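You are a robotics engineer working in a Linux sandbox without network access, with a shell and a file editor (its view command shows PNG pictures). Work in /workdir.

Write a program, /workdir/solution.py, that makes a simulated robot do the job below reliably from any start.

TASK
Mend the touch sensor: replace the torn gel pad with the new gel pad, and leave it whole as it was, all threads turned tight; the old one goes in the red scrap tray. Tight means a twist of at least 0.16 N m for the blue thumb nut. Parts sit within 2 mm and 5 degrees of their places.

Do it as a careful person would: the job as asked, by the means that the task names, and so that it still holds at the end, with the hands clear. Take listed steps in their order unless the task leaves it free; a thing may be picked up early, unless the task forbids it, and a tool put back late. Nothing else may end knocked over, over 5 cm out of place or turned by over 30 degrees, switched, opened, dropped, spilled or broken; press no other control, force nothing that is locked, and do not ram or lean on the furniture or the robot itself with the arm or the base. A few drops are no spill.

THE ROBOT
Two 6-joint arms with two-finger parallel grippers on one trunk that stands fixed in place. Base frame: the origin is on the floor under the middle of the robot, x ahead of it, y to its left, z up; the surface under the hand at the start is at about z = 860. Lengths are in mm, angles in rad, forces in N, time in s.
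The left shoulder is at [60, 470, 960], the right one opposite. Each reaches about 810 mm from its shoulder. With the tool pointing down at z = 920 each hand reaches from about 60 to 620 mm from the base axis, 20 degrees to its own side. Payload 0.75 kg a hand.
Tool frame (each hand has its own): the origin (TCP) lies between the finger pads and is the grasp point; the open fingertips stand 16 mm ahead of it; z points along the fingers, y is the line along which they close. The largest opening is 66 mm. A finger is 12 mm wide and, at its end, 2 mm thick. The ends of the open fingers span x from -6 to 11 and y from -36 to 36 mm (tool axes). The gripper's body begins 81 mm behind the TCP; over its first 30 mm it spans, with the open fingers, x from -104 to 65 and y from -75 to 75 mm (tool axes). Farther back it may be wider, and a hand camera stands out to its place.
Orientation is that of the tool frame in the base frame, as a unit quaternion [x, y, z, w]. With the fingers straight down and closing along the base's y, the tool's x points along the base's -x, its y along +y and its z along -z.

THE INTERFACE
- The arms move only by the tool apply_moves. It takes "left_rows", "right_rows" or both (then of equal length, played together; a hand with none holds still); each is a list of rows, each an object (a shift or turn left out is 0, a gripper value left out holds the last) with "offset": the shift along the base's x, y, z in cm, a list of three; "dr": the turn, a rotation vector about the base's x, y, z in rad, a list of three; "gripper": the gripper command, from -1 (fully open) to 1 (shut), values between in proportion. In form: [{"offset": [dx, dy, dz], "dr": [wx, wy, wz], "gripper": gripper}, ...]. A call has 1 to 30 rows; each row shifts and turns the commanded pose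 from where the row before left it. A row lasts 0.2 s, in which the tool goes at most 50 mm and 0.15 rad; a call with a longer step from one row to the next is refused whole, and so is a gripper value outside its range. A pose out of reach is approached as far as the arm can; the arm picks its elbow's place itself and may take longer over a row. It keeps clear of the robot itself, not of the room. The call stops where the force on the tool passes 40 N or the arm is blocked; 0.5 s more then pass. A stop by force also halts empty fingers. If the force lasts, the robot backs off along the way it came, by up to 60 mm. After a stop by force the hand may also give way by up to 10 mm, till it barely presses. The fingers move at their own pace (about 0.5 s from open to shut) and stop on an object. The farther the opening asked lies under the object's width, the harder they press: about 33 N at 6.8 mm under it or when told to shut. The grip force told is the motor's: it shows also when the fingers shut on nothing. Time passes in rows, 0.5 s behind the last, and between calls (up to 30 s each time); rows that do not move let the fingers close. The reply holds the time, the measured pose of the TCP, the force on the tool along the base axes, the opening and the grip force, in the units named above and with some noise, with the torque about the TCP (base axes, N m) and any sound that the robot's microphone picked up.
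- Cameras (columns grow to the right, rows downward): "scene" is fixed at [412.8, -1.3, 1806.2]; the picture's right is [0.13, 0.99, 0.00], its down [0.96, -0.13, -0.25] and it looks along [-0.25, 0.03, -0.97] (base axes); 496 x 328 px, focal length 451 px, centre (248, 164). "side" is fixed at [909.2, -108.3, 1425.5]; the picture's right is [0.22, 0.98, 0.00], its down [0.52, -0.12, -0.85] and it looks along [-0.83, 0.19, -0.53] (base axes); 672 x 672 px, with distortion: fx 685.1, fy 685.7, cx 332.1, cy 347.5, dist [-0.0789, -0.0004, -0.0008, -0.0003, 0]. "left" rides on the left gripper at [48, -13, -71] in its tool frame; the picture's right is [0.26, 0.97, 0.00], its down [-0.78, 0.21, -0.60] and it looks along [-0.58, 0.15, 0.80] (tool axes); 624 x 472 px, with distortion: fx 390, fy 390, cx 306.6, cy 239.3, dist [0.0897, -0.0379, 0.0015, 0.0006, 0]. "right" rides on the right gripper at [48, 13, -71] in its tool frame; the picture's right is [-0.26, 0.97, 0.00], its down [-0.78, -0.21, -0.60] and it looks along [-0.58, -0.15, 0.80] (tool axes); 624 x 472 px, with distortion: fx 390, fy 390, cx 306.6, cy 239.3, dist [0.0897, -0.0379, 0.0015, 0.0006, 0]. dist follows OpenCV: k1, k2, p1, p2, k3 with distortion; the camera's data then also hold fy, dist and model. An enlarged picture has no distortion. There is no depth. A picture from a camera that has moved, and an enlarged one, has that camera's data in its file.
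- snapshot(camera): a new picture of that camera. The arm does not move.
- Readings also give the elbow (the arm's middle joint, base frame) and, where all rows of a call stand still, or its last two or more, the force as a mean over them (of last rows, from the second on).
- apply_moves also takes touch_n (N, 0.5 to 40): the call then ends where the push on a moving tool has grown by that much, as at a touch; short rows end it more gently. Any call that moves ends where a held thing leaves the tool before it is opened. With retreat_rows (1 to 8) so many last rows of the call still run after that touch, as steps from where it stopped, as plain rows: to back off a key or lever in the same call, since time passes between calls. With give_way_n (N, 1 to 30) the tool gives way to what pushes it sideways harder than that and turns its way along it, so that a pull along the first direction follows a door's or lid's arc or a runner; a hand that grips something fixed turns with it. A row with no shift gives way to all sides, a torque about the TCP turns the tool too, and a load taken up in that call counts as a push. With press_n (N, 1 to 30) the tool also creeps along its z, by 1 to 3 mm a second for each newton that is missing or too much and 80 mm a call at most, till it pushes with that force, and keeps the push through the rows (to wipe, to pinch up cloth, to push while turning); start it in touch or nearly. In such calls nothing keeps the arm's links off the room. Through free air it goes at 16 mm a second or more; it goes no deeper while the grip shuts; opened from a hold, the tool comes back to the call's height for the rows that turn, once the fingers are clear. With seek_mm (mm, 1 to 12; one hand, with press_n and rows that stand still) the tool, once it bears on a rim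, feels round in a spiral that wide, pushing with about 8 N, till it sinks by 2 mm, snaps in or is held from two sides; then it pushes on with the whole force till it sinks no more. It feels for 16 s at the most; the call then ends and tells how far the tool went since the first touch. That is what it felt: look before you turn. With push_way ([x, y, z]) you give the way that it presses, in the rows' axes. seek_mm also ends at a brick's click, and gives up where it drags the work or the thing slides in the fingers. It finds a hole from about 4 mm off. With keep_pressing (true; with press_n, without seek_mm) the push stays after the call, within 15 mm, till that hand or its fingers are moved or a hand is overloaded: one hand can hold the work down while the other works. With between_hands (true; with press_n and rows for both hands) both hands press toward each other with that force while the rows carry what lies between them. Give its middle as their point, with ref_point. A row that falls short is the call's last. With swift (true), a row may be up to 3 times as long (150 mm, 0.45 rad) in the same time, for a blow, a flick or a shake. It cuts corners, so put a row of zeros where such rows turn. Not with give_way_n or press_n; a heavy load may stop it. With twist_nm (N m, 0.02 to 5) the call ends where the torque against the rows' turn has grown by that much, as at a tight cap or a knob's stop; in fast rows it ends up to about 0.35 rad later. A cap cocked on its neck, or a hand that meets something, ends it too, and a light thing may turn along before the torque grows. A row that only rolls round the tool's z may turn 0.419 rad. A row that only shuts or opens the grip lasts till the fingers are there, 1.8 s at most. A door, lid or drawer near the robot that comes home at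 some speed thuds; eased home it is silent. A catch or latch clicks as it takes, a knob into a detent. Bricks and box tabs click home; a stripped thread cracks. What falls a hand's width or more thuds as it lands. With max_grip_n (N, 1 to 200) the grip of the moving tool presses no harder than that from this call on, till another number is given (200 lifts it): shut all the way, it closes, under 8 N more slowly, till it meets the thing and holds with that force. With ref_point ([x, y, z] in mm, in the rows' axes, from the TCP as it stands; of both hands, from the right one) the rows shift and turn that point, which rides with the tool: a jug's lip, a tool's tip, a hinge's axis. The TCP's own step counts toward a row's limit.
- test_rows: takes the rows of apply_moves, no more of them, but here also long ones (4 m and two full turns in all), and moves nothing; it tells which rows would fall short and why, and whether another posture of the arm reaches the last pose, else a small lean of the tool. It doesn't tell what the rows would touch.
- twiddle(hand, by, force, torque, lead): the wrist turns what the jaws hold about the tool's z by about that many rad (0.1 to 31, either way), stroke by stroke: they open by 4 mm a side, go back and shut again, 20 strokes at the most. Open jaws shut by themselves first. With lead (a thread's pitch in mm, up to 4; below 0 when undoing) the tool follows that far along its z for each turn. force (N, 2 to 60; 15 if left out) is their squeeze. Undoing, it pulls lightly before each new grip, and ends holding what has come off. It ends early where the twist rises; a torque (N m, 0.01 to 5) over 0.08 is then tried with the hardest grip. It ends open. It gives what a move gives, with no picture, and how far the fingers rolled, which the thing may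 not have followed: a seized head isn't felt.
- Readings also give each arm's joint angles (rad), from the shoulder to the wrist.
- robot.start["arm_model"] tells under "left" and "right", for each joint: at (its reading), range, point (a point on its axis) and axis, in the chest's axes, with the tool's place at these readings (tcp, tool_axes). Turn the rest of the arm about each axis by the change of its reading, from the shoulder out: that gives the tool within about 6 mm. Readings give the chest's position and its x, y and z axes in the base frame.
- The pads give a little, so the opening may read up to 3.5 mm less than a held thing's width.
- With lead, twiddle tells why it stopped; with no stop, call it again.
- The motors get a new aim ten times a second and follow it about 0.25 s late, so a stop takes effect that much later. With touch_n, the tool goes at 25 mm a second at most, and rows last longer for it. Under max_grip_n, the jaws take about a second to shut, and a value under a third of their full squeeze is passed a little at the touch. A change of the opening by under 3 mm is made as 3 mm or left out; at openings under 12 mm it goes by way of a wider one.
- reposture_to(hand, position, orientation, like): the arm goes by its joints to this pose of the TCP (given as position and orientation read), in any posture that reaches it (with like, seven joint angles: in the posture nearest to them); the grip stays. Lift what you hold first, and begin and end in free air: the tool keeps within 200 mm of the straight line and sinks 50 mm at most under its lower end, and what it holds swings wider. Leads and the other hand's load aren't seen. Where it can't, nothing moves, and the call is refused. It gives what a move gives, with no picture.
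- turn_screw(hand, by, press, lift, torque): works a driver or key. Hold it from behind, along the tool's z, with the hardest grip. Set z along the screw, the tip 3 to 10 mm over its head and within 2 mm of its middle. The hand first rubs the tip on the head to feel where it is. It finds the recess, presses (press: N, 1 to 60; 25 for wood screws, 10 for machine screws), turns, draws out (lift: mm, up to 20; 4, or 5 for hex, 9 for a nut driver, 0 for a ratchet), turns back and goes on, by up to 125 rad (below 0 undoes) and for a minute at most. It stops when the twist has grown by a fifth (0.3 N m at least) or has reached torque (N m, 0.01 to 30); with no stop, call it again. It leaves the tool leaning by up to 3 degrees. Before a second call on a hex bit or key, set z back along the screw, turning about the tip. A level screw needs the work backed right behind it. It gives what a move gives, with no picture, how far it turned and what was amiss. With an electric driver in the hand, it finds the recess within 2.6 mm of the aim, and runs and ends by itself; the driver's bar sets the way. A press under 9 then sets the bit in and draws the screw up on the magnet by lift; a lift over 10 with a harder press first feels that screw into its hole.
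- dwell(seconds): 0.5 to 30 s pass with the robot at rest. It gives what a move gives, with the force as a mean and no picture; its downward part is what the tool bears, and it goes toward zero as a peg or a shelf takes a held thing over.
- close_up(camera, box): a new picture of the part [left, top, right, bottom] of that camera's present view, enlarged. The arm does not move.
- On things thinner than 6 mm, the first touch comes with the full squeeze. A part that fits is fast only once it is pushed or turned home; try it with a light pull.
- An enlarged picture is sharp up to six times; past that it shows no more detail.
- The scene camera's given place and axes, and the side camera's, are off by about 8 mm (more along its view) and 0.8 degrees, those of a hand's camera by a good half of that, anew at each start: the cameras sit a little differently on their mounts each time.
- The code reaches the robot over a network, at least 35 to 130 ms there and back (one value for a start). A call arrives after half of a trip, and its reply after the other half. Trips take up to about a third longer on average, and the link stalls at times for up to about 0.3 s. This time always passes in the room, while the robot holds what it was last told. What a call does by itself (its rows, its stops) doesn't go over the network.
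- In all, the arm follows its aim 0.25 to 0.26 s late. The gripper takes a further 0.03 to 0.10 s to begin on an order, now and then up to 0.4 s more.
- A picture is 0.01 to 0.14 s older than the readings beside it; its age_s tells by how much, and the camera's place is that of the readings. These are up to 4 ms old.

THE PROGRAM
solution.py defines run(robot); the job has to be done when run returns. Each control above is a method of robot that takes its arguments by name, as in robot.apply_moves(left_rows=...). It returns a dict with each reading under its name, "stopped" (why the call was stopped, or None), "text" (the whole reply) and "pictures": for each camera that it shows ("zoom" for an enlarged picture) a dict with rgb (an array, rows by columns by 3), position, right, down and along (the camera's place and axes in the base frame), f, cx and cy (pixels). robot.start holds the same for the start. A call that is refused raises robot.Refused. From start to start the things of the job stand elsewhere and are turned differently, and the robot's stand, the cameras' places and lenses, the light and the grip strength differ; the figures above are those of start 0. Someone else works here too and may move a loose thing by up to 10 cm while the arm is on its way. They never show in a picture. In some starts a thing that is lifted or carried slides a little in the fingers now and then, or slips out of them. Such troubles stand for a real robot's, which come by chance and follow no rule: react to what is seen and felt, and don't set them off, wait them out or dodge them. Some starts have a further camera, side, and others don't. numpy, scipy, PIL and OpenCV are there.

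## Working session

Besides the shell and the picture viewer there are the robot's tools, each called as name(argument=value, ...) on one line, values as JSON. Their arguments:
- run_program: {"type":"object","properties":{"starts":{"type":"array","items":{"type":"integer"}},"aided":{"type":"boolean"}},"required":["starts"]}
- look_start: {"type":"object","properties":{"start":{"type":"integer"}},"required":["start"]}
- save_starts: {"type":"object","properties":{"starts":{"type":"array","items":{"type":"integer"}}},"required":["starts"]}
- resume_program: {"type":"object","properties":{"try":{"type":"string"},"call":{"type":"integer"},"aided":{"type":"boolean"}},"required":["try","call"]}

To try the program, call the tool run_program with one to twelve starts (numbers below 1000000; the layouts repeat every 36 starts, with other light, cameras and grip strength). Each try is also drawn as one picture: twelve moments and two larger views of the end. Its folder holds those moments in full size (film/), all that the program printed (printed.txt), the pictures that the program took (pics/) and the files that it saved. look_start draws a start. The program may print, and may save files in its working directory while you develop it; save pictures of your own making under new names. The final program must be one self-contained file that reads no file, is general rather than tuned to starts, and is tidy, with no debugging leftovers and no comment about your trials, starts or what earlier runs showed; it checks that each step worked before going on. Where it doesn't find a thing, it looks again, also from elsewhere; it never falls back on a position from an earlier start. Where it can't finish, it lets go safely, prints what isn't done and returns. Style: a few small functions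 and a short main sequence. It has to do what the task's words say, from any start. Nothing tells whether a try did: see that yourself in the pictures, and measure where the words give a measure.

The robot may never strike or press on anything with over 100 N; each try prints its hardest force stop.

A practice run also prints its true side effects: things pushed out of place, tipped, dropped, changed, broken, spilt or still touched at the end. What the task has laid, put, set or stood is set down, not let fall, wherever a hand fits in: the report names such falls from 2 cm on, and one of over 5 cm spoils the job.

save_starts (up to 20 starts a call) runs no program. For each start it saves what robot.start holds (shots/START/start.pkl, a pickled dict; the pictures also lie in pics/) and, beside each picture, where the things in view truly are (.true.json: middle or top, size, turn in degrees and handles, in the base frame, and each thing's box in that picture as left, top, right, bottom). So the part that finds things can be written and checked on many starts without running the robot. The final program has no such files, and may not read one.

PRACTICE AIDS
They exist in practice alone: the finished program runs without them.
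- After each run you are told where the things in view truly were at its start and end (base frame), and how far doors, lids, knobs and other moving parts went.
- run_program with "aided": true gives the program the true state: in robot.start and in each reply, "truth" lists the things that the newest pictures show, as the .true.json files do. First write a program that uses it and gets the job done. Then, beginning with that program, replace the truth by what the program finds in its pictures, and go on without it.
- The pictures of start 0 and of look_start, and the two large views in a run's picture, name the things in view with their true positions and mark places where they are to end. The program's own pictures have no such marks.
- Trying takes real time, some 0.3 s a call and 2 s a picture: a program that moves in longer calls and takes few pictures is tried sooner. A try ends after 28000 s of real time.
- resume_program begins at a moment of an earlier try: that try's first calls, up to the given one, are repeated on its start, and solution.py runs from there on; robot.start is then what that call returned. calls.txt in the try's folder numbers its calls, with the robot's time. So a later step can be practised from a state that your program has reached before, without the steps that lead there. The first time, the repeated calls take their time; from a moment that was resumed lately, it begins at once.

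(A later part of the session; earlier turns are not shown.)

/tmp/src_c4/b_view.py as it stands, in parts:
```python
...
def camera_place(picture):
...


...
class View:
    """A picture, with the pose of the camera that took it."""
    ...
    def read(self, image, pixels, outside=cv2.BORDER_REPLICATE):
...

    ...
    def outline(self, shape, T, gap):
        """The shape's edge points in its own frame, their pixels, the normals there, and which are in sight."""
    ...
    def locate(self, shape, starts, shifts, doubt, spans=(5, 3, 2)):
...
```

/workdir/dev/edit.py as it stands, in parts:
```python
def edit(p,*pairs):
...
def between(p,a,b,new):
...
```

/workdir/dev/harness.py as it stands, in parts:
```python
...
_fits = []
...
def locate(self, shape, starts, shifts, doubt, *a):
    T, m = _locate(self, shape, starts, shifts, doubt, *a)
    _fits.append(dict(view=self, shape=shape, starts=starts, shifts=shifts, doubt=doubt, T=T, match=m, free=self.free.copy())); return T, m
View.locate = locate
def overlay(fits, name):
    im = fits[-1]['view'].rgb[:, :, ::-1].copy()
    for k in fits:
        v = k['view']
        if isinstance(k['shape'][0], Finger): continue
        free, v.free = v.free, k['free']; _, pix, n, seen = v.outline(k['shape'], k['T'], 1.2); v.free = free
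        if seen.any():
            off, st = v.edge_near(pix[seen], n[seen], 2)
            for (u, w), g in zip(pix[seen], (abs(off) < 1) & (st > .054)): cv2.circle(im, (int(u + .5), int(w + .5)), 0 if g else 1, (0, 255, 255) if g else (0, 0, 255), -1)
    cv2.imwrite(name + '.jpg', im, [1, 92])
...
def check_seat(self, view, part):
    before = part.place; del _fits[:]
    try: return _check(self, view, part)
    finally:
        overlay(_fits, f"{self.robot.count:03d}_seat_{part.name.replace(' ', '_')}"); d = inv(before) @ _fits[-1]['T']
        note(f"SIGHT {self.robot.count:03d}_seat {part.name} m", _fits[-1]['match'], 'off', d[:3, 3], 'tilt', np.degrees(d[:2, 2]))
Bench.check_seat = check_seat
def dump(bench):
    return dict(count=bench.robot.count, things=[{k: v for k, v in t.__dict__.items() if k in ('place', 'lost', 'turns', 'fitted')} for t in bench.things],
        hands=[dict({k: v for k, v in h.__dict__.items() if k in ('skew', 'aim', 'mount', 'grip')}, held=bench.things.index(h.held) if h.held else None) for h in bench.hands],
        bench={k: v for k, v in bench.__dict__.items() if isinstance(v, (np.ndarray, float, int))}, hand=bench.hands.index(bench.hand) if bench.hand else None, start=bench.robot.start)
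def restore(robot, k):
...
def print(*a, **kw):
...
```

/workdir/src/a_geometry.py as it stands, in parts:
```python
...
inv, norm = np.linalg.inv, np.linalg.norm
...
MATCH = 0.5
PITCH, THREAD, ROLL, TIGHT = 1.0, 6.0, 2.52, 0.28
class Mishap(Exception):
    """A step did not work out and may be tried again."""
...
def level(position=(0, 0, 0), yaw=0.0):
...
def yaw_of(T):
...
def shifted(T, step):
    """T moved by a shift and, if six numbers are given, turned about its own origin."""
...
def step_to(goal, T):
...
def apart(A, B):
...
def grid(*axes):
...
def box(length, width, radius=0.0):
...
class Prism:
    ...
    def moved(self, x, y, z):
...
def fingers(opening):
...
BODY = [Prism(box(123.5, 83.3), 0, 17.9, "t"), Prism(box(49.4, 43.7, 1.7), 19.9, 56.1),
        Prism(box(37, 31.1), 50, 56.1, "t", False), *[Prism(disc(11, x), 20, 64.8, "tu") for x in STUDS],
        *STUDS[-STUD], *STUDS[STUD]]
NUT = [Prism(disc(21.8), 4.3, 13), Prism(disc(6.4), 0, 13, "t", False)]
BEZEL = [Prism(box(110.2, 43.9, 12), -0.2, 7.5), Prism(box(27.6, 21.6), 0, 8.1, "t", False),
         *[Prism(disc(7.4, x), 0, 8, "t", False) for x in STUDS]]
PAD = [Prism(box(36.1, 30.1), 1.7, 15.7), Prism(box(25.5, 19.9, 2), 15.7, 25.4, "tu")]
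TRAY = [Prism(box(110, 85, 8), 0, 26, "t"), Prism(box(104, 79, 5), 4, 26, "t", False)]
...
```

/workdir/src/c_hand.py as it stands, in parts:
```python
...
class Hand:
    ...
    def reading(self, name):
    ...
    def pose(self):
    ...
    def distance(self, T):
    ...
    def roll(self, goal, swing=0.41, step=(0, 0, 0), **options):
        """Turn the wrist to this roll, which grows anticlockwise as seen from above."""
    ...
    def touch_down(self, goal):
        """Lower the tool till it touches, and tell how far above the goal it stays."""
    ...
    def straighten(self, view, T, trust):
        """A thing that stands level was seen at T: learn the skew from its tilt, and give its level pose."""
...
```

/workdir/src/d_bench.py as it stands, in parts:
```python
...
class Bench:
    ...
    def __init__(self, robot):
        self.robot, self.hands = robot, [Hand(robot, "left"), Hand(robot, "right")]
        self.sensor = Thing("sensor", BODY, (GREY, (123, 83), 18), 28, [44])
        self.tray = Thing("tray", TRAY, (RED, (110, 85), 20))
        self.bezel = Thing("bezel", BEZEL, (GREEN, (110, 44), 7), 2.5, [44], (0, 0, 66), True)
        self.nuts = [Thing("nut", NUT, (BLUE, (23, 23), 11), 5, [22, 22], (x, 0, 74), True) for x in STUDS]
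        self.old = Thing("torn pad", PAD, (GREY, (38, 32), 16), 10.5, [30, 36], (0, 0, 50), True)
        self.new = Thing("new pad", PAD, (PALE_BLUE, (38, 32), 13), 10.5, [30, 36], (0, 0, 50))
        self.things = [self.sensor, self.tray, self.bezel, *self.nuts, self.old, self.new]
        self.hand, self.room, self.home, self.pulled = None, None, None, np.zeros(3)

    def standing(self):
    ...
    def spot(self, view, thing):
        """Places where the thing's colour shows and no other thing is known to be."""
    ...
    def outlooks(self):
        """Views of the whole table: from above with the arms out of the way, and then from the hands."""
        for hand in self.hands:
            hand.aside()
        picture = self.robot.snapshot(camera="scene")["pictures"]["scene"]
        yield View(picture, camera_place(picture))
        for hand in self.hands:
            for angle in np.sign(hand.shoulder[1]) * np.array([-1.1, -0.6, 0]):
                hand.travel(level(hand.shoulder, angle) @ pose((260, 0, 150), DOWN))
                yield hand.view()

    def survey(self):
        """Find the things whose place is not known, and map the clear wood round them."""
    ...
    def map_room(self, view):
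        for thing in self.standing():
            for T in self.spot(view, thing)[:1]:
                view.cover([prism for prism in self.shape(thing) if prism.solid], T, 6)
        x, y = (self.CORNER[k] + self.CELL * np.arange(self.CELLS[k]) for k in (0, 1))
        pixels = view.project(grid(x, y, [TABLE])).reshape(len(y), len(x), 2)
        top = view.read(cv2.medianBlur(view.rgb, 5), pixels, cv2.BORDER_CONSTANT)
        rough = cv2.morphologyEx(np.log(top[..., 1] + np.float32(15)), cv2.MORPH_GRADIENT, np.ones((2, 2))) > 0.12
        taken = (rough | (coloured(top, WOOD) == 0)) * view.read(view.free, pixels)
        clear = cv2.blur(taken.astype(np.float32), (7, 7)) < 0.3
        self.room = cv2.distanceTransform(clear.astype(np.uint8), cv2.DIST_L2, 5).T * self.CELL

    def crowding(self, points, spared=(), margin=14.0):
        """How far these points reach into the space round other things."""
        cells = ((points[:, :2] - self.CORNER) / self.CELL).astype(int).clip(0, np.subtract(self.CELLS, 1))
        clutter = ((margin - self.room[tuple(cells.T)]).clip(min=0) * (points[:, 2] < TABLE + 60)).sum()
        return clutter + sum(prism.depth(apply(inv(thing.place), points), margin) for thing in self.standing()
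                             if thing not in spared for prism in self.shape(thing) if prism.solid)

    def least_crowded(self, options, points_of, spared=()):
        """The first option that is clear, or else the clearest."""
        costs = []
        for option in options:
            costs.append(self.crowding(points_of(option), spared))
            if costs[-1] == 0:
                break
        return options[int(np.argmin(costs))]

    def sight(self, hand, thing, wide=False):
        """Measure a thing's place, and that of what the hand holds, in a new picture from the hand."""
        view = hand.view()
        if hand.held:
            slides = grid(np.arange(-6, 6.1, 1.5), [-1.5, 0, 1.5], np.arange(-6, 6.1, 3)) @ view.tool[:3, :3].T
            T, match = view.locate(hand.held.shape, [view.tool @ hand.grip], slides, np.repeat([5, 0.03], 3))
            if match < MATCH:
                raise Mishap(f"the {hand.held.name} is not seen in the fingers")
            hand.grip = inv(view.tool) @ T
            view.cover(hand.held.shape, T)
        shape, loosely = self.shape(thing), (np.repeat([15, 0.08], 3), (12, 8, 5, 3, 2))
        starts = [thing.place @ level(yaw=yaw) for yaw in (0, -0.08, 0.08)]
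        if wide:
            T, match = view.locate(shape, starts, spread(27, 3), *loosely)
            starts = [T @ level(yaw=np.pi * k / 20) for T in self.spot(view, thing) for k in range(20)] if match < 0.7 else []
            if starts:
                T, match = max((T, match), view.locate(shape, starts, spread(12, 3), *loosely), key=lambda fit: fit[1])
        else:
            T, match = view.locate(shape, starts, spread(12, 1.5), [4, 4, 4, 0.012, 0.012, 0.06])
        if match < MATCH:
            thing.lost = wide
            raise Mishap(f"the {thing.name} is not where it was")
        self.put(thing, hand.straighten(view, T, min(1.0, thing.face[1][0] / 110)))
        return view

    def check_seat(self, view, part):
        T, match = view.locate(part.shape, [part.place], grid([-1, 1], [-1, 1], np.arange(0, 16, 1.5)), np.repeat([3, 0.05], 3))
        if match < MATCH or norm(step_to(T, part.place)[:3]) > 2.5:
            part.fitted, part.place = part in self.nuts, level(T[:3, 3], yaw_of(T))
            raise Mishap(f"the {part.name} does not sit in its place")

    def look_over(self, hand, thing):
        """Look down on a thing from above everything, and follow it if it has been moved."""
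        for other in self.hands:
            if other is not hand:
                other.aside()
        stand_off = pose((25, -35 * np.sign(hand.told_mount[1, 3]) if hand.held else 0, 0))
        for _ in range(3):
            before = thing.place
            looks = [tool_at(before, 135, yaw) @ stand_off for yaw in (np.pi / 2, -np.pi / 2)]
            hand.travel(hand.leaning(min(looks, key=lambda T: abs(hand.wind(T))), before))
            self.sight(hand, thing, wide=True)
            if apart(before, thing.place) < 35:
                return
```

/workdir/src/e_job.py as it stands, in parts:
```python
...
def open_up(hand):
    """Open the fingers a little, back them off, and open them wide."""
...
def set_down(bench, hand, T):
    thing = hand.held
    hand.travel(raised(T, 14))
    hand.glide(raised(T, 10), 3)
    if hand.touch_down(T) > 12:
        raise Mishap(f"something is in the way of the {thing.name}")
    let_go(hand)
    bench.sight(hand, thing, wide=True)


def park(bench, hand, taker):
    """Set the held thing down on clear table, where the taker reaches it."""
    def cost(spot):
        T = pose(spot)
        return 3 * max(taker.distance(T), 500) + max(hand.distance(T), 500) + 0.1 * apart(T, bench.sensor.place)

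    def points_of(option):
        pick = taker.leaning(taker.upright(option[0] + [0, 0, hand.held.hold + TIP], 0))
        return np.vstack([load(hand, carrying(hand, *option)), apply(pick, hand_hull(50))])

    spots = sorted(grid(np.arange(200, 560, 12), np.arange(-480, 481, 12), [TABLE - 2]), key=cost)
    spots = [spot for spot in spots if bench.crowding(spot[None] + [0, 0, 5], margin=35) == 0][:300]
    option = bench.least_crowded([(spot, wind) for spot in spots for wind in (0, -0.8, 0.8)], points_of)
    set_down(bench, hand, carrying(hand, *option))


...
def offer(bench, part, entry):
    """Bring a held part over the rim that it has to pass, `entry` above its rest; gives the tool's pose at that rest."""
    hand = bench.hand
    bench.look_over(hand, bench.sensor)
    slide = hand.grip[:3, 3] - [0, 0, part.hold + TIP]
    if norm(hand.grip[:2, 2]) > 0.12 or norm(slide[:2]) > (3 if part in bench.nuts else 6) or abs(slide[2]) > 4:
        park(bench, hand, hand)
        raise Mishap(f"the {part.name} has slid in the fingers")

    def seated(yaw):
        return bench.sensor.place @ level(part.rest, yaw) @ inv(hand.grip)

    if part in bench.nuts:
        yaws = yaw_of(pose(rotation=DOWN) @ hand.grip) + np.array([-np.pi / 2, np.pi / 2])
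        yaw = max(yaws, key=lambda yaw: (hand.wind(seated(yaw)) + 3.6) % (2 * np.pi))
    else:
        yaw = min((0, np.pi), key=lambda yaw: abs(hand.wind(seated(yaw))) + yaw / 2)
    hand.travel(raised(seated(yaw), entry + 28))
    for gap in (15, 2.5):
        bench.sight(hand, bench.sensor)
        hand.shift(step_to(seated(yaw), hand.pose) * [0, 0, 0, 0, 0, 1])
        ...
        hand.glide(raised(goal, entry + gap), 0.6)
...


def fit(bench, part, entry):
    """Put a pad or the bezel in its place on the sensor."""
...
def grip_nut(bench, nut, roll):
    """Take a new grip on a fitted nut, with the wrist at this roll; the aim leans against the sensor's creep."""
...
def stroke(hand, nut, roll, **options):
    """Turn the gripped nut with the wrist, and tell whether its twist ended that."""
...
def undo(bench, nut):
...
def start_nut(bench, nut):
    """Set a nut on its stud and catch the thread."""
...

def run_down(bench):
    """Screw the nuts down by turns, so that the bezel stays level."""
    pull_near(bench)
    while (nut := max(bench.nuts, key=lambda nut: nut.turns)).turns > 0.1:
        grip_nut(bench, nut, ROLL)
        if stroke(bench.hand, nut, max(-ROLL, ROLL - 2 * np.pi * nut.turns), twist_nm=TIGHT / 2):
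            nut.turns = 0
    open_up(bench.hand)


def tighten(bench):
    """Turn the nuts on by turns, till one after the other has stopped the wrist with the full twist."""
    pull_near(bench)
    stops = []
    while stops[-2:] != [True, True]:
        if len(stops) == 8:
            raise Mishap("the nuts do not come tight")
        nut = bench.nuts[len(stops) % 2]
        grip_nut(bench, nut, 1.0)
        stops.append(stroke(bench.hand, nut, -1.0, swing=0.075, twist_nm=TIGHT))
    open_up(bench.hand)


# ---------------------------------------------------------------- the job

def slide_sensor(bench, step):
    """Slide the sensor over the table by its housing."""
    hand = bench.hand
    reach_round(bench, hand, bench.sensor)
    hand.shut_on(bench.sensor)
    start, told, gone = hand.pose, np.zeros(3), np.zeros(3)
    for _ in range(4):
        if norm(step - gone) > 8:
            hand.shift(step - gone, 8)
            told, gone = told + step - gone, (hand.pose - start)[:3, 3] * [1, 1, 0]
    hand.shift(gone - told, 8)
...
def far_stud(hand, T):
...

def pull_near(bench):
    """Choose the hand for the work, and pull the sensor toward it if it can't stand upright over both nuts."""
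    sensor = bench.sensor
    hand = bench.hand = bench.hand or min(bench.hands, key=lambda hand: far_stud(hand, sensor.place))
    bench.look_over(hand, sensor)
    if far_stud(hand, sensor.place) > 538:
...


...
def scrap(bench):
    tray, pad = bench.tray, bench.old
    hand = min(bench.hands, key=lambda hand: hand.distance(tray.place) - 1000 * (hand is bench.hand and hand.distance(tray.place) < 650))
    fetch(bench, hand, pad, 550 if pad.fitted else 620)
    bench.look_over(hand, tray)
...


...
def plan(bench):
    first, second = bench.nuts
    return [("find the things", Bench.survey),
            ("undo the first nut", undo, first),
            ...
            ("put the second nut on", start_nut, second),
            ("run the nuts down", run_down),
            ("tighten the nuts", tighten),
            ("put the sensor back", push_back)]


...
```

View /workdir/t.png

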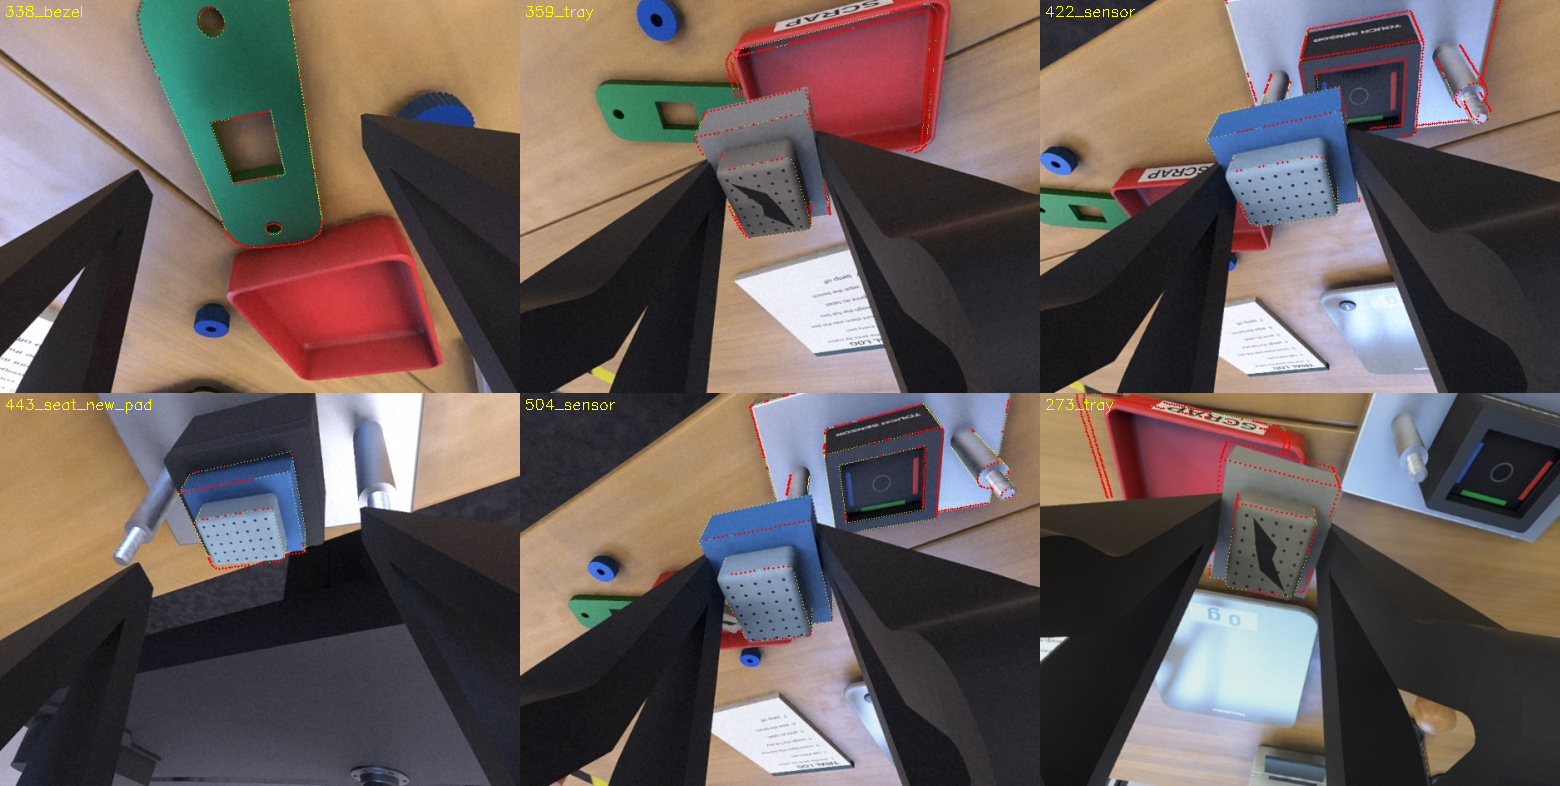

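```bash
cd /workdir && for r in runs/02[2-5]*; do echo $r; grep -h "^SIGHT.* grip \[" $r/log.txt | sed -E 's/^SIGHT ([0-9]+_[a-z_]+) ([a-z_]+)<[a-z_<]* m (\[[^]]*\]).*grip/\1 \2 \3/; s/  +/ /g' | awk 'NR%2==1' | head -14; done 2>/dev/null | cut -c1-100 | head -90
```

```text
runs/022_start0
runs/023_start21
323_tray look_over [0.56, 0.9] [-1.8 0.2 24.3] tilt [-2.2 -1.1]
359_sensor offer [0.79, 0.89] [-1.2 -0.1 26.3] tilt [-0.8 0.2]
394_sensor look_over [0.85, 0.91] [-1. 0.3 21.8] tilt [-0.9 -0.4]
403_sensor offer [0.95, 0.89] [-0.5 0. 20.7] tilt [-1.8 -0.1]
437_sensor offer [0.99, 0.76] [ 0.7 0.1 20.6] tilt [-3.7 0.7]
477_sensor look_over [1.0, 0.77] [-1.5 0.2 21.2] tilt [1.2 0.2]
485_sensor offer [0.97, 0.78] [-1.6 0.4 21.5] tilt [ 0.8 -0.5]
runs/023_start6
292_tray look_over [0.82, 0.84] [ 1.2 -0.3 25.8] tilt [-0.7 1.4]
356_sensor offer [0.76, 0.92] [-1.4 -0.5 19.3] tilt [0.2 4.2]
375_sensor look_over [0.84, 0.93] [-1.3 -0.5 19.6] tilt [-0.8 3.3]
384_sensor offer [0.75, 0.95] [-1.4 -0.4 19.5] tilt [0.4 3.2]
402_sensor offer [0.76, 0.93] [-1.2 -0.3 19.4] tilt [-0.5 2.7]
429_sensor look_over [0.81, 0.94] [-1.1 -0.2 19.5] tilt [-1.5 2. ]
445_sensor offer [0.77, 0.94] [-1.2 -0.2 19.4] tilt [-0.3 2.2]
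463_sensor offer [0.76, 0.92] [-1.2 -0.2 19.6] tilt [-0.4 1.9]
runs/024_start0
runs/025_start39
292_tray look_over [0.8, 0.81] [ 1.3 0.1 25.3] tilt [-0.7 -0.6]
325_sensor offer [0.74, 0.98] [ 0.8 -0.5 26.5] tilt [-2.1 1.9]
367_sensor look_over [0.93, 0.82] [ 2.5 -0. 18.2] tilt [-2.3 0.3]
376_sensor offer [0.96, 0.8] [ 2.4 -0. 18.3] tilt [-2.2 0.4]
432_sensor offer [0.99, 0.94] [ 0. 0.1 18.1] tilt [0.7 0.6]
474_sensor look_over [1.0, 0.86] [-0.8 0.3 19.2] tilt [-1.3 -1.8]
483_sensor offer [1.0, 0.76] [-0.8 0.3 19.3] tilt [-1.4 -1.5]
519_sensor offer [1.0, 0.75] [ 2.5 0.1 19.9] tilt [ 1.1 -0.3]
runs/025_start48
273_tray look_over [0.77, 0.89] [ 2.1 0.3 25. ] tilt [ 0.4 -1.4]
314_tray look_over [0.87, 0.71] [ 3. -0.4 24.5] tilt [-4. 1.8]
335_tray look_over [0.47] [ 3. -0.4 24.5] tilt [-4. 1.8]
runs/025_start50
359_tray look_over [0.75, 0.75] [ 2.2 1.2 25.5] tilt [-5.5 -5.5]
426_sensor offer [0.81, 0.8] [ 4.3 1.2 24.8] tilt [-3.3 -5.4]
467_sensor look_over [0.75, 0.94] [ 2.7 1.4 25.6] tilt [-4.5 -7.4]
539_sensor look_over [0.75, 0.94] [ 0.5 1.4 24.8] tilt [-2.9 -7.1]
runs/025_start70
287_tray look_over [0.8, 0.67, 0.74] [-0.7 0.2 26.1] tilt [-1.3 -1.3]
358_sensor offer [0.75, 0.96] [-1.4 0. 27.2] tilt [-0.1 -0.2]
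399_sensor look_over [0.94, 0.83] [-2.7 -0. 16.2] tilt [0.7 0.3]
415_sensor offer [0.97, 0.86] [-2.7 -0. 16.3] tilt [0.7 0.3]
451_sensor offer [1.0, 0.83] [ 1.4 0. 21.6] tilt [-1.3 0.3]
490_sensor look_over [1.0, 0.69, 0.69] [-1.5 0. 22.5] tilt [ 1.6 -0.2]
498_sensor offer [1.0, 0.69] [-1.5 0.1 22.5] tilt [ 1.6 -0.3]
```

```bash
cd /workdir && cat > dev/refit.py <<'EOF'
import sys, pickle, glob, numpy as np, cv2
exec(''.join(open(f'/workdir/src/{n}.py').read() for n in ('a_geometry','b_view','c_hand','d_bench')))
np.set_printoptions(precision=1, suppress=True, linewidth=200)
SH = {'torn pad': PAD, 'new pad': PAD, 'bezel': BEZEL, 'nut': NUT, 'tray': TRAY}
def load(p):
    d = pickle.load(open(p, 'rb'))
    v = View(dict(rgb=d['rgb'], f=d['focal'][0], fy=d['focal'][1], cx=d['centre'][0]+.5, cy=d['centre'][1]+.5, dist=d['dist']), d['place'])
    return d, v
def draw(v, items, box=None, k=2):
    im = cv2.resize(v.rgb[:, :, ::-1], None, fx=k, fy=k, interpolation=cv2.INTER_CUBIC)
    for shape, T, col in items:
        _, pix, n, seen = v.outline(shape, T, 1.2)
        for u, w in pix[seen]: cv2.circle(im, (int(k*(u+.5)), int(k*(w+.5))), 1, col, -1)
    return im if box is None else im[k*box[1]:k*box[3], k*box[0]:k*box[2]]
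EOF
cat > /tmp/r1.py <<'EOF'
exec(open('/workdir/dev/refit.py').read())
ims=[]
for p in ['025_start50/504_sensor','025_start50/539_sensor']:
    d,v=load(f'/workdir/runs/{p}.pkl'); f=d['fits'][0]
    mount = inv(d['tool'])@d['place']; print(mount[:3,3], d['w'])
    g = inv(d['tool'])@f['T']; print(g[:3,3], np.degrees(g[:2,2]))
    ims.append(draw(v,[(PAD,f['T'],(0,255,255)),(fingers(d['w']),d['tool'],(0,0,255))],(160,80,440,360),3))
cv2.imwrite('/workdir/t.png',np.hstack(ims))
EOF
python3 /tmp/r1.py
```

```text
[ 50.5  14.4 -68.4] 29.6
[-1.6  1.4 23.7] [-3.2 -7.4]
[ 50.1  14.9 -68.6] 29.4
[ 0.5  1.4 24.8] [-2.9 -7.1]
```

View /workdir/t.png

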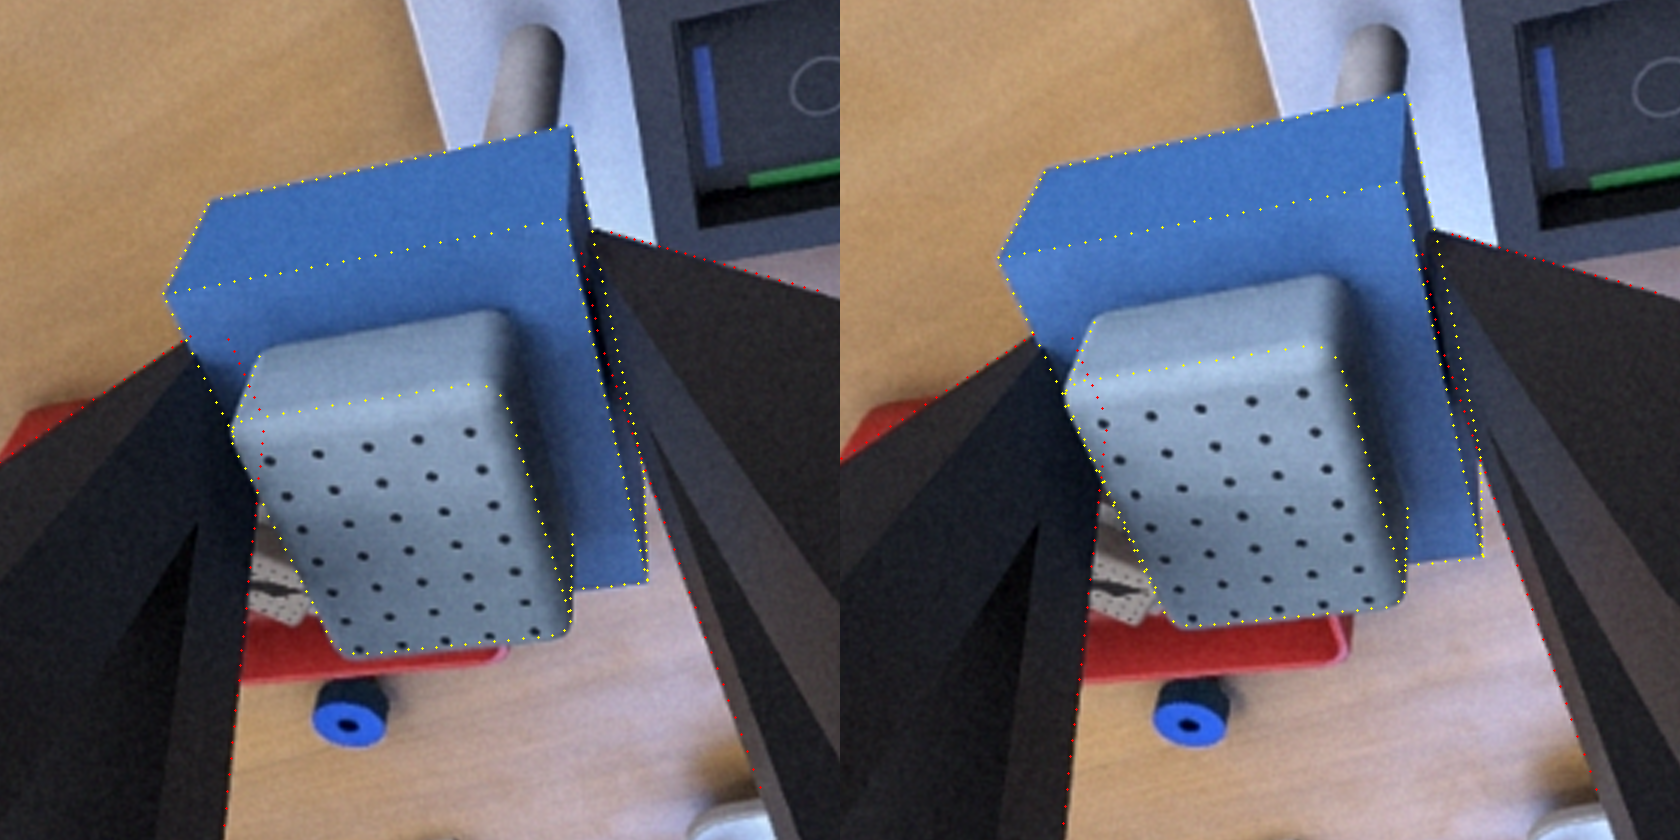

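```bash
cd /workdir && cat >> dev/refit.py <<'EOF'
def unswing(d, v):
    """camera pose at the time of the fits"""
    mount = inv(d['tool']) @ d['place']
    return mount
def full(fitted):
    rests = [None, None, (BEZEL, (0,0,66)), (NUT, (-43,0,74)), (NUT, (43,0,74)), (PAD, (0,0,50)), (PAD, (0,0,50))]
    return BODY + [p.moved(*r[1]) for f, r in zip(fitted, rests) if f and r for p in r[0]]
EOF
cat > /tmp/r1.py <<'EOF'
exec(open('/workdir/dev/refit.py').read())
ims=[]
for p,sh in [('025_start50/443_sensor',None),('025_start50/359_tray',TRAY),('025_start48/273_tray',TRAY),('023_start21/323_tray',TRAY)]:
    d,v=load(f'/workdir/runs/{p}.pkl'); f=d['fits'][-1]; sh = sh or full(d['fitted'])
    v.free=f['free']
    T,m=v.locate(sh,f['starts'],f['shifts'],f['doubt'],(12,8,5,3,2) if sh is TRAY else (5,3,2)); print(m, T[:3,3], np.degrees(T[:2,2]))
    ims.append(draw(v,[(sh,T,(0,255,255))],(100,0,560,300),2))
cv2.imwrite('/workdir/t.png',np.vstack([np.hstack(ims[:2]),np.hstack(ims[2:])]))
EOF
python3 /tmp/r1.py
```

```text
0.7236842105263158 [ 367.4 -104.6  859.7] [-0. -0.]
0.7458563535911602 [ 432.2 -258.5  861.1] [-0.   0.5]
0.8722627737226277 [503.8  17.  845.2] [4.5 4.1]
0.8955223880597015 [ 434.5 -142.4  861.5] [0.9 6.9]
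```

View /workdir/t.png

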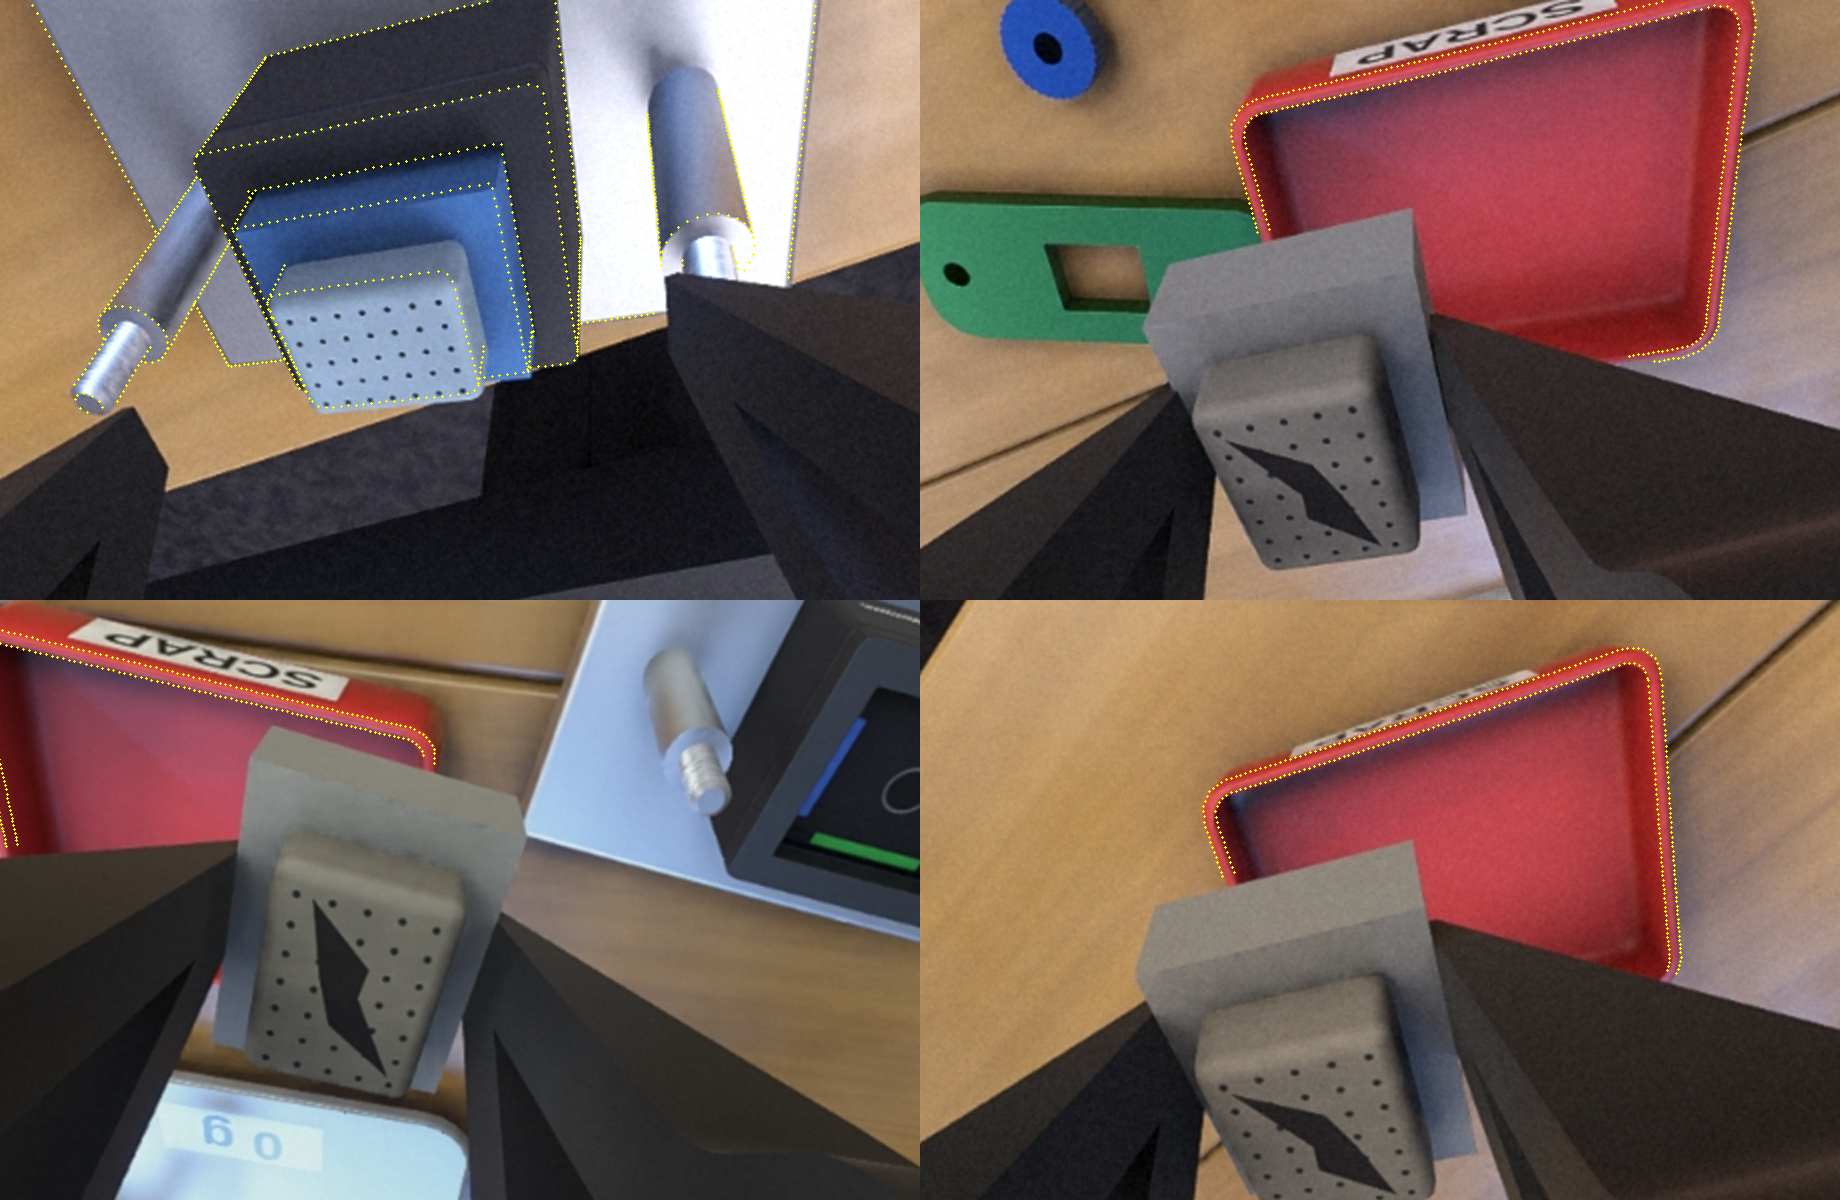

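```bash
cd /workdir && python3 dev/table.py 2>&1 | cut -c1-150; ls runs/025_start39 | grep -v -E "pkl|jpg"; cat runs/025_start39/printed.txt | tail -8
```

```text
0 L far 514 pad 414 790 tray 706 364 | 1 L far 492 pad 316 833 tray 624 526
2 L far 556 pad 393 759 tray 639 463 | 3 L far 557 pad 417 802 tray 620 484
4 L far 530 pad 447 594 tray 660 446 | 5 L far 469 pad 476 918 tray ?
6 R far 562 pad 475 743 tray 779 471 | 7 L far 593 pad 475 714 tray 700 365
8 R far 547 pad 483 705 tray 766 395 | 9 L far 454 pad 357 776 tray 570 477
10 L far 556 pad 456 701 tray 696 397 | 11 L far 536 pad 494 760 tray 692 460
12 L far 517 pad 371 845 tray 628 649 | 13 L far 565 pad 471 841 tray 664 524
14 R far 576 pad 550 659 tray 827 422 | 15 L far 516 pad 372 803 tray 591 496
16 L far 567 pad 483 825 tray 650 527 | 17 L far 571 pad 459 738 tray 745 421
18 L far 565 pad 448 690 tray 716 355 | 19 L far 493 pad 386 935 tray 658 571
20 L far 601 pad 482 765 tray 687 524 | 21 L far 611 pad 475 750 tray 721 491
22 L far 545 pad 379 714 tray 706 451 | 23 L far 542 pad 402 885 tray 678 445
24 L far 527 pad 397 846 tray 627 619 | 25 L far 561 pad 518 706 tray 740 411
26 L far 397 pad 288 877 tray ? | 27 L far 548 pad 584 593 tray 707 473
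28 R far 539 pad 358 760 tray 724 389 | 29 L far 513 pad 386 816 tray 590 564
30 L far 481 pad 282 869 tray ? | 31 L far 417 pad 427 847 tray ?
32 L far 465 pad 322 727 tray ? | 33 L far 457 pad 377 901 tray 588 522
34 L far 367 pad 633 561 tray ? | 35 L far 458 pad 278 796 tray ?
calls.txt
film
film.png
log.txt
pics
printed.txt
solution.py
Trouble: the left hand stopped in row 7 (left hand): the held thing left the tool; the commanded pose is now the measured one
Trouble: the left hand stopped in row 5 (left hand): the held thing left the tool; the commanded pose is now the measured one
Trouble: the bezel is not where it was
LOOSEN -0.32 -0.30 -0.25 grip 32.5 turns -0.19
LOOSEN 0.00 -0.06 -0.08 grip 33.2 turns -0.1
The sensor is mended.
```

```bash
cd /workdir && cp -r src /tmp/src_c5 && cat dev/edit.py && cat > /tmp/e.py <<'EOF'
exec(open('/workdir/dev/edit.py').read())
edit('d_bench.py',
("""        self.hand, self.room, self.home, self.pulled = None, None, None, np.zeros(3)
""", """        self.hand, self.room, self.home, self.blocked = None, None, None, []
        self.corner, self.scene_error, self.pulled = self.CORNER, np.zeros(3), np.zeros(3)
"""),
("""        yield View(picture, camera_place(picture))
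""", """        yield View(picture, shifted(camera_place(picture), self.scene_error))
"""),
("""        x, y = (self.CORNER[k] +""", """        x, y = (self.corner[k] +"""),
("""        cells = ((points[:, :2] - self.CORNER)""", """        cells = ((points[:, :2] - self.corner)"""),
("""    def crowding(self""", """    def realign(self, step):
        \"\"\"The hand has found the sensor this far from where the scene camera did: move the rest alike.\"\"\"
        self.scene_error, self.corner = self.scene_error + step, self.corner + step[:2]
        for thing in self.standing()[1:]:
            thing.place = shifted(thing.place, step)

    def crowding(self"""),
("""    def least_crowded(self, options, points_of, spared=()):""", """    def least_crowded(self, options, points_of, spared=(), margin=14.0):"""),
("""self.crowding(points_of(option), spared))""", """self.crowding(points_of(option), spared, margin))"""),
("""        shape, loosely = self.shape(thing), (np.repeat([15, 0.08], 3), (12, 8, 5, 3, 2))
""", """        trust = 0 if hand.held and thing is self.tray else min(1.0, thing.face[1][0] / 110)
        shape, loosely = self.shape(thing), ([15, 15, 15, *[0.004 + 0.08 * trust] * 2, 0.08], (12, 8, 5, 3, 2))
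"""),
("""hand.straighten(view, T, min(1.0, thing.face[1][0] / 110)))""", """hand.straighten(view, T, trust))"""),
("""            self.sight(hand, thing, wide=True)
            if apart(before, thing.place) < 35:
                return""", """            view = self.sight(hand, thing, wide=True)
            if apart(before, thing.place) < 35:
                break
        return view"""),
)
between('d_bench.py', "    def check_seat(", "    def look_over(", '''    def check_seat(self, view, part):
        """Raise a mishap, and note where the part is, if its outline fits clearly better away from its seat."""
        _, seated = view.fit(part.shape, part.place, [0.3, 0.3, 0.15, 0.003, 0.003, 0.01], (3, 2))
        T, free = view.locate(part.shape, [part.place], grid([-1, 1], [-1, 1], np.arange(0, 16, 1.5)), np.repeat([3, 0.05], 3))
        miss = step_to(T, part.place)[:3]
        if free < MATCH or (free > seated + 0.15 and norm(miss) > 2):
            if part in self.nuts:
                part.turns = np.clip(part.turns + miss[2] / PITCH, 0, THREAD)
            else:
                part.fitted, part.place = False, level(T[:3, 3], yaw_of(T))
            raise Mishap(f"the {part.name} does not sit in its place")

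''')
edit('e_job.py',
("""    if hand.touch_down(T) > 12:
""", """    if hand.touch_down(T) > 9:
        bench.blocked.append(T @ hand.grip)
"""),
("""if bench.crowding(spot[None] + [0, 0, 5], margin=35) == 0][:300]
    option = bench.least_crowded([(spot, wind) for spot in spots for wind in (0, -0.8, 0.8)], points_of)
""", """if bench.crowding(spot[None] + [0, 0, 5], margin=35) == 0
             and all(apart(pose(spot), T) > 45 for T in bench.blocked)][:300]
    option = bench.least_crowded([(spot, wind) for spot in spots for wind in (0, -0.8, 0.8)], points_of, margin=20)
"""),
("norm(hand.grip[:2, 2]) > 0.12 or", "norm(hand.grip[:2, 2]) > 0.2 or"),
("""    \"\"\"Choose the hand for the work, and pull the sensor toward it if it can't stand upright over both nuts.\"\"\"
    sensor = bench.sensor
    hand = bench.hand = bench.hand or min(bench.hands, key=lambda hand: far_stud(hand, sensor.place))
""", """    \"\"\"Pull the sensor toward the working hand if that can't stand upright over both nuts.\"\"\"
    hand, sensor = bench.hand, bench.sensor
"""),
("""def pull_near(bench):""", """def begin(bench):
    \"\"\"Find the things, and choose the hand for the work.\"\"\"
    bench.survey()
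    guess = bench.sensor.place
    bench.hand = min(bench.hands, key=lambda hand: far_stud(hand, guess))
    bench.look_over(bench.hand, bench.sensor)
    if apart(bench.sensor.place, guess) < 30:
        bench.realign((bench.sensor.place - guess)[:3, 3] * [1, 1, 0])


def pull_near(bench):"""),
("""Bench.survey),""", """begin),"""),
("""            ("run the nuts down", run_down),
            ("tighten the nuts", tighten),
""", """            ("screw the nuts down tight", close_up),
"""),
("""    hand = min(bench.hands, key=lambda hand: hand.distance(tray.place) - 1000 * (hand is bench.hand and hand.distance(tray.place) < 650))
""", """    nearest = min(bench.hands, key=lambda hand: hand.distance(tray.place))
    hand = bench.hand if bench.hand.distance(tray.place) < 650 else nearest
"""),
)
between('e_job.py', "def run_down(", "# ---------------------------------------------------------------- the job", '''def run_down(bench):
    """Screw the nuts down by turns, so that the bezel stays level; one that jams is started anew."""
    while (nut := max(bench.nuts, key=lambda nut: nut.turns)).turns > 0.1:
        grip_nut(bench, nut, ROLL)
        if stroke(bench.hand, nut, max(-ROLL, ROLL - 2 * np.pi * nut.turns), twist_nm=TIGHT / 2):
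            if nut.turns > 2:
                undo(bench, nut)
                raise Mishap("the nut has jammed on its thread")
            nut.turns = 0


def tighten(bench):
    """Turn the nuts on by turns, till one after the other has stopped the wrist with the full twist."""
    stops = []
    while stops[-2:] != [True, True]:
        if len(stops) == 8:
            raise Mishap("the nuts do not come tight")
        nut = bench.nuts[len(stops) % 2]
        grip_nut(bench, nut, 1.0)
        stops.append(stroke(bench.hand, nut, -1.0, swing=0.075, twist_nm=TIGHT))


def screw_on(bench):
    for nut in bench.nuts:
        start_nut(bench, nut)
    pull_near(bench)
    run_down(bench)
    tighten(bench)
    open_up(bench.hand)
    view = bench.look_over(bench.hand, bench.sensor)
    for nut in bench.nuts:
        bench.check_seat(view, nut)


''')
edit('e_job.py', ("close_up),", "screw_on),"))
EOF
python3 /tmp/e.py && cat > dev/x_loosen.py <<'EOF'
def probe(bench):
    hand = bench.hand
    k = bench.robot.count % 2
    for nut in bench.nuts[k:k + 1]:
        grip_nut(bench, nut, 0); out = []; q0 = hand.wound
        for j in range(7):
            hand.roll(q0 + .07 * (j + 1), swing=.1, rest=2); out.append(f"{hand.reading('wrist_torque')[2]:.2f}")
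        print('LOOSEN', k, ' '.join(out), 'grip', hand.reading('finger_force'), 'turns', [round(float(n.turns), 2) for n in bench.nuts])
    open_up(hand)
_plan = plan
plan = lambda bench: _plan(bench)[:-1] + [('probe', probe)] + _plan(bench)[-1:]
EOF
python3 - <<'EOF'
p='/workdir/dev/harness.py'; s=open(p).read()
s=s.replace("_fits.append(dict(view=self, shape","_fits.append(dict(view=self, place=self.place, shape")
s=s.replace("free, v.free = v.free, k['free']; _, pix, n, seen = v.outline(k['shape'], k['T'], 1.2); v.free = free","free, v.free, place, v.place = v.free, k['free'], v.place, k['place']; _, pix, n, seen = v.outline(k['shape'], k['T'], 1.2); v.free, v.place = free, place")
s=s.replace("""    before = part.place; del _fits[:]
    try""","""    before = part.place; del _fits[:]; seated = view.fit(part.shape, part.place, [0.3, 0.3, 0.15, 0.003, 0.003, 0.01], (3, 2))[1]
    try""").replace("""{part.name} m", _fits""","""{part.name} m", seated, _fits""")
s=s.replace("isinstance(v, (np.ndarray, float, int))","isinstance(v, (np.ndarray, float, int)) or k == 'blocked'")
open(p,'w').write(s)
EOF
./build.sh None None dev/x_loosen.py; grep -n "def screw_on" -A12 src/e_job.py | head -5
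```

```text
def edit(p,*pairs):
    p='/workdir/src/'+p; s=open(p).read()
    for a,b in pairs:
        assert s.count(a)==1,(p,a,s.count(a)); s=s.replace(a,b)
    open(p,'w').write(s)
def between(p,a,b,new):
    p='/workdir/src/'+p; s=open(p).read(); i=s.index(a); j=s.index(b,i+1) if b else len(s)
    open(p,'w').write(s[:i]+new+s[j:])
1147 solution.py
240:def screw_on(bench):
241-    for nut in bench.nuts:
242-        start_nut(bench, nut)
243-    pull_near(bench)
244-    run_down(bench)
```

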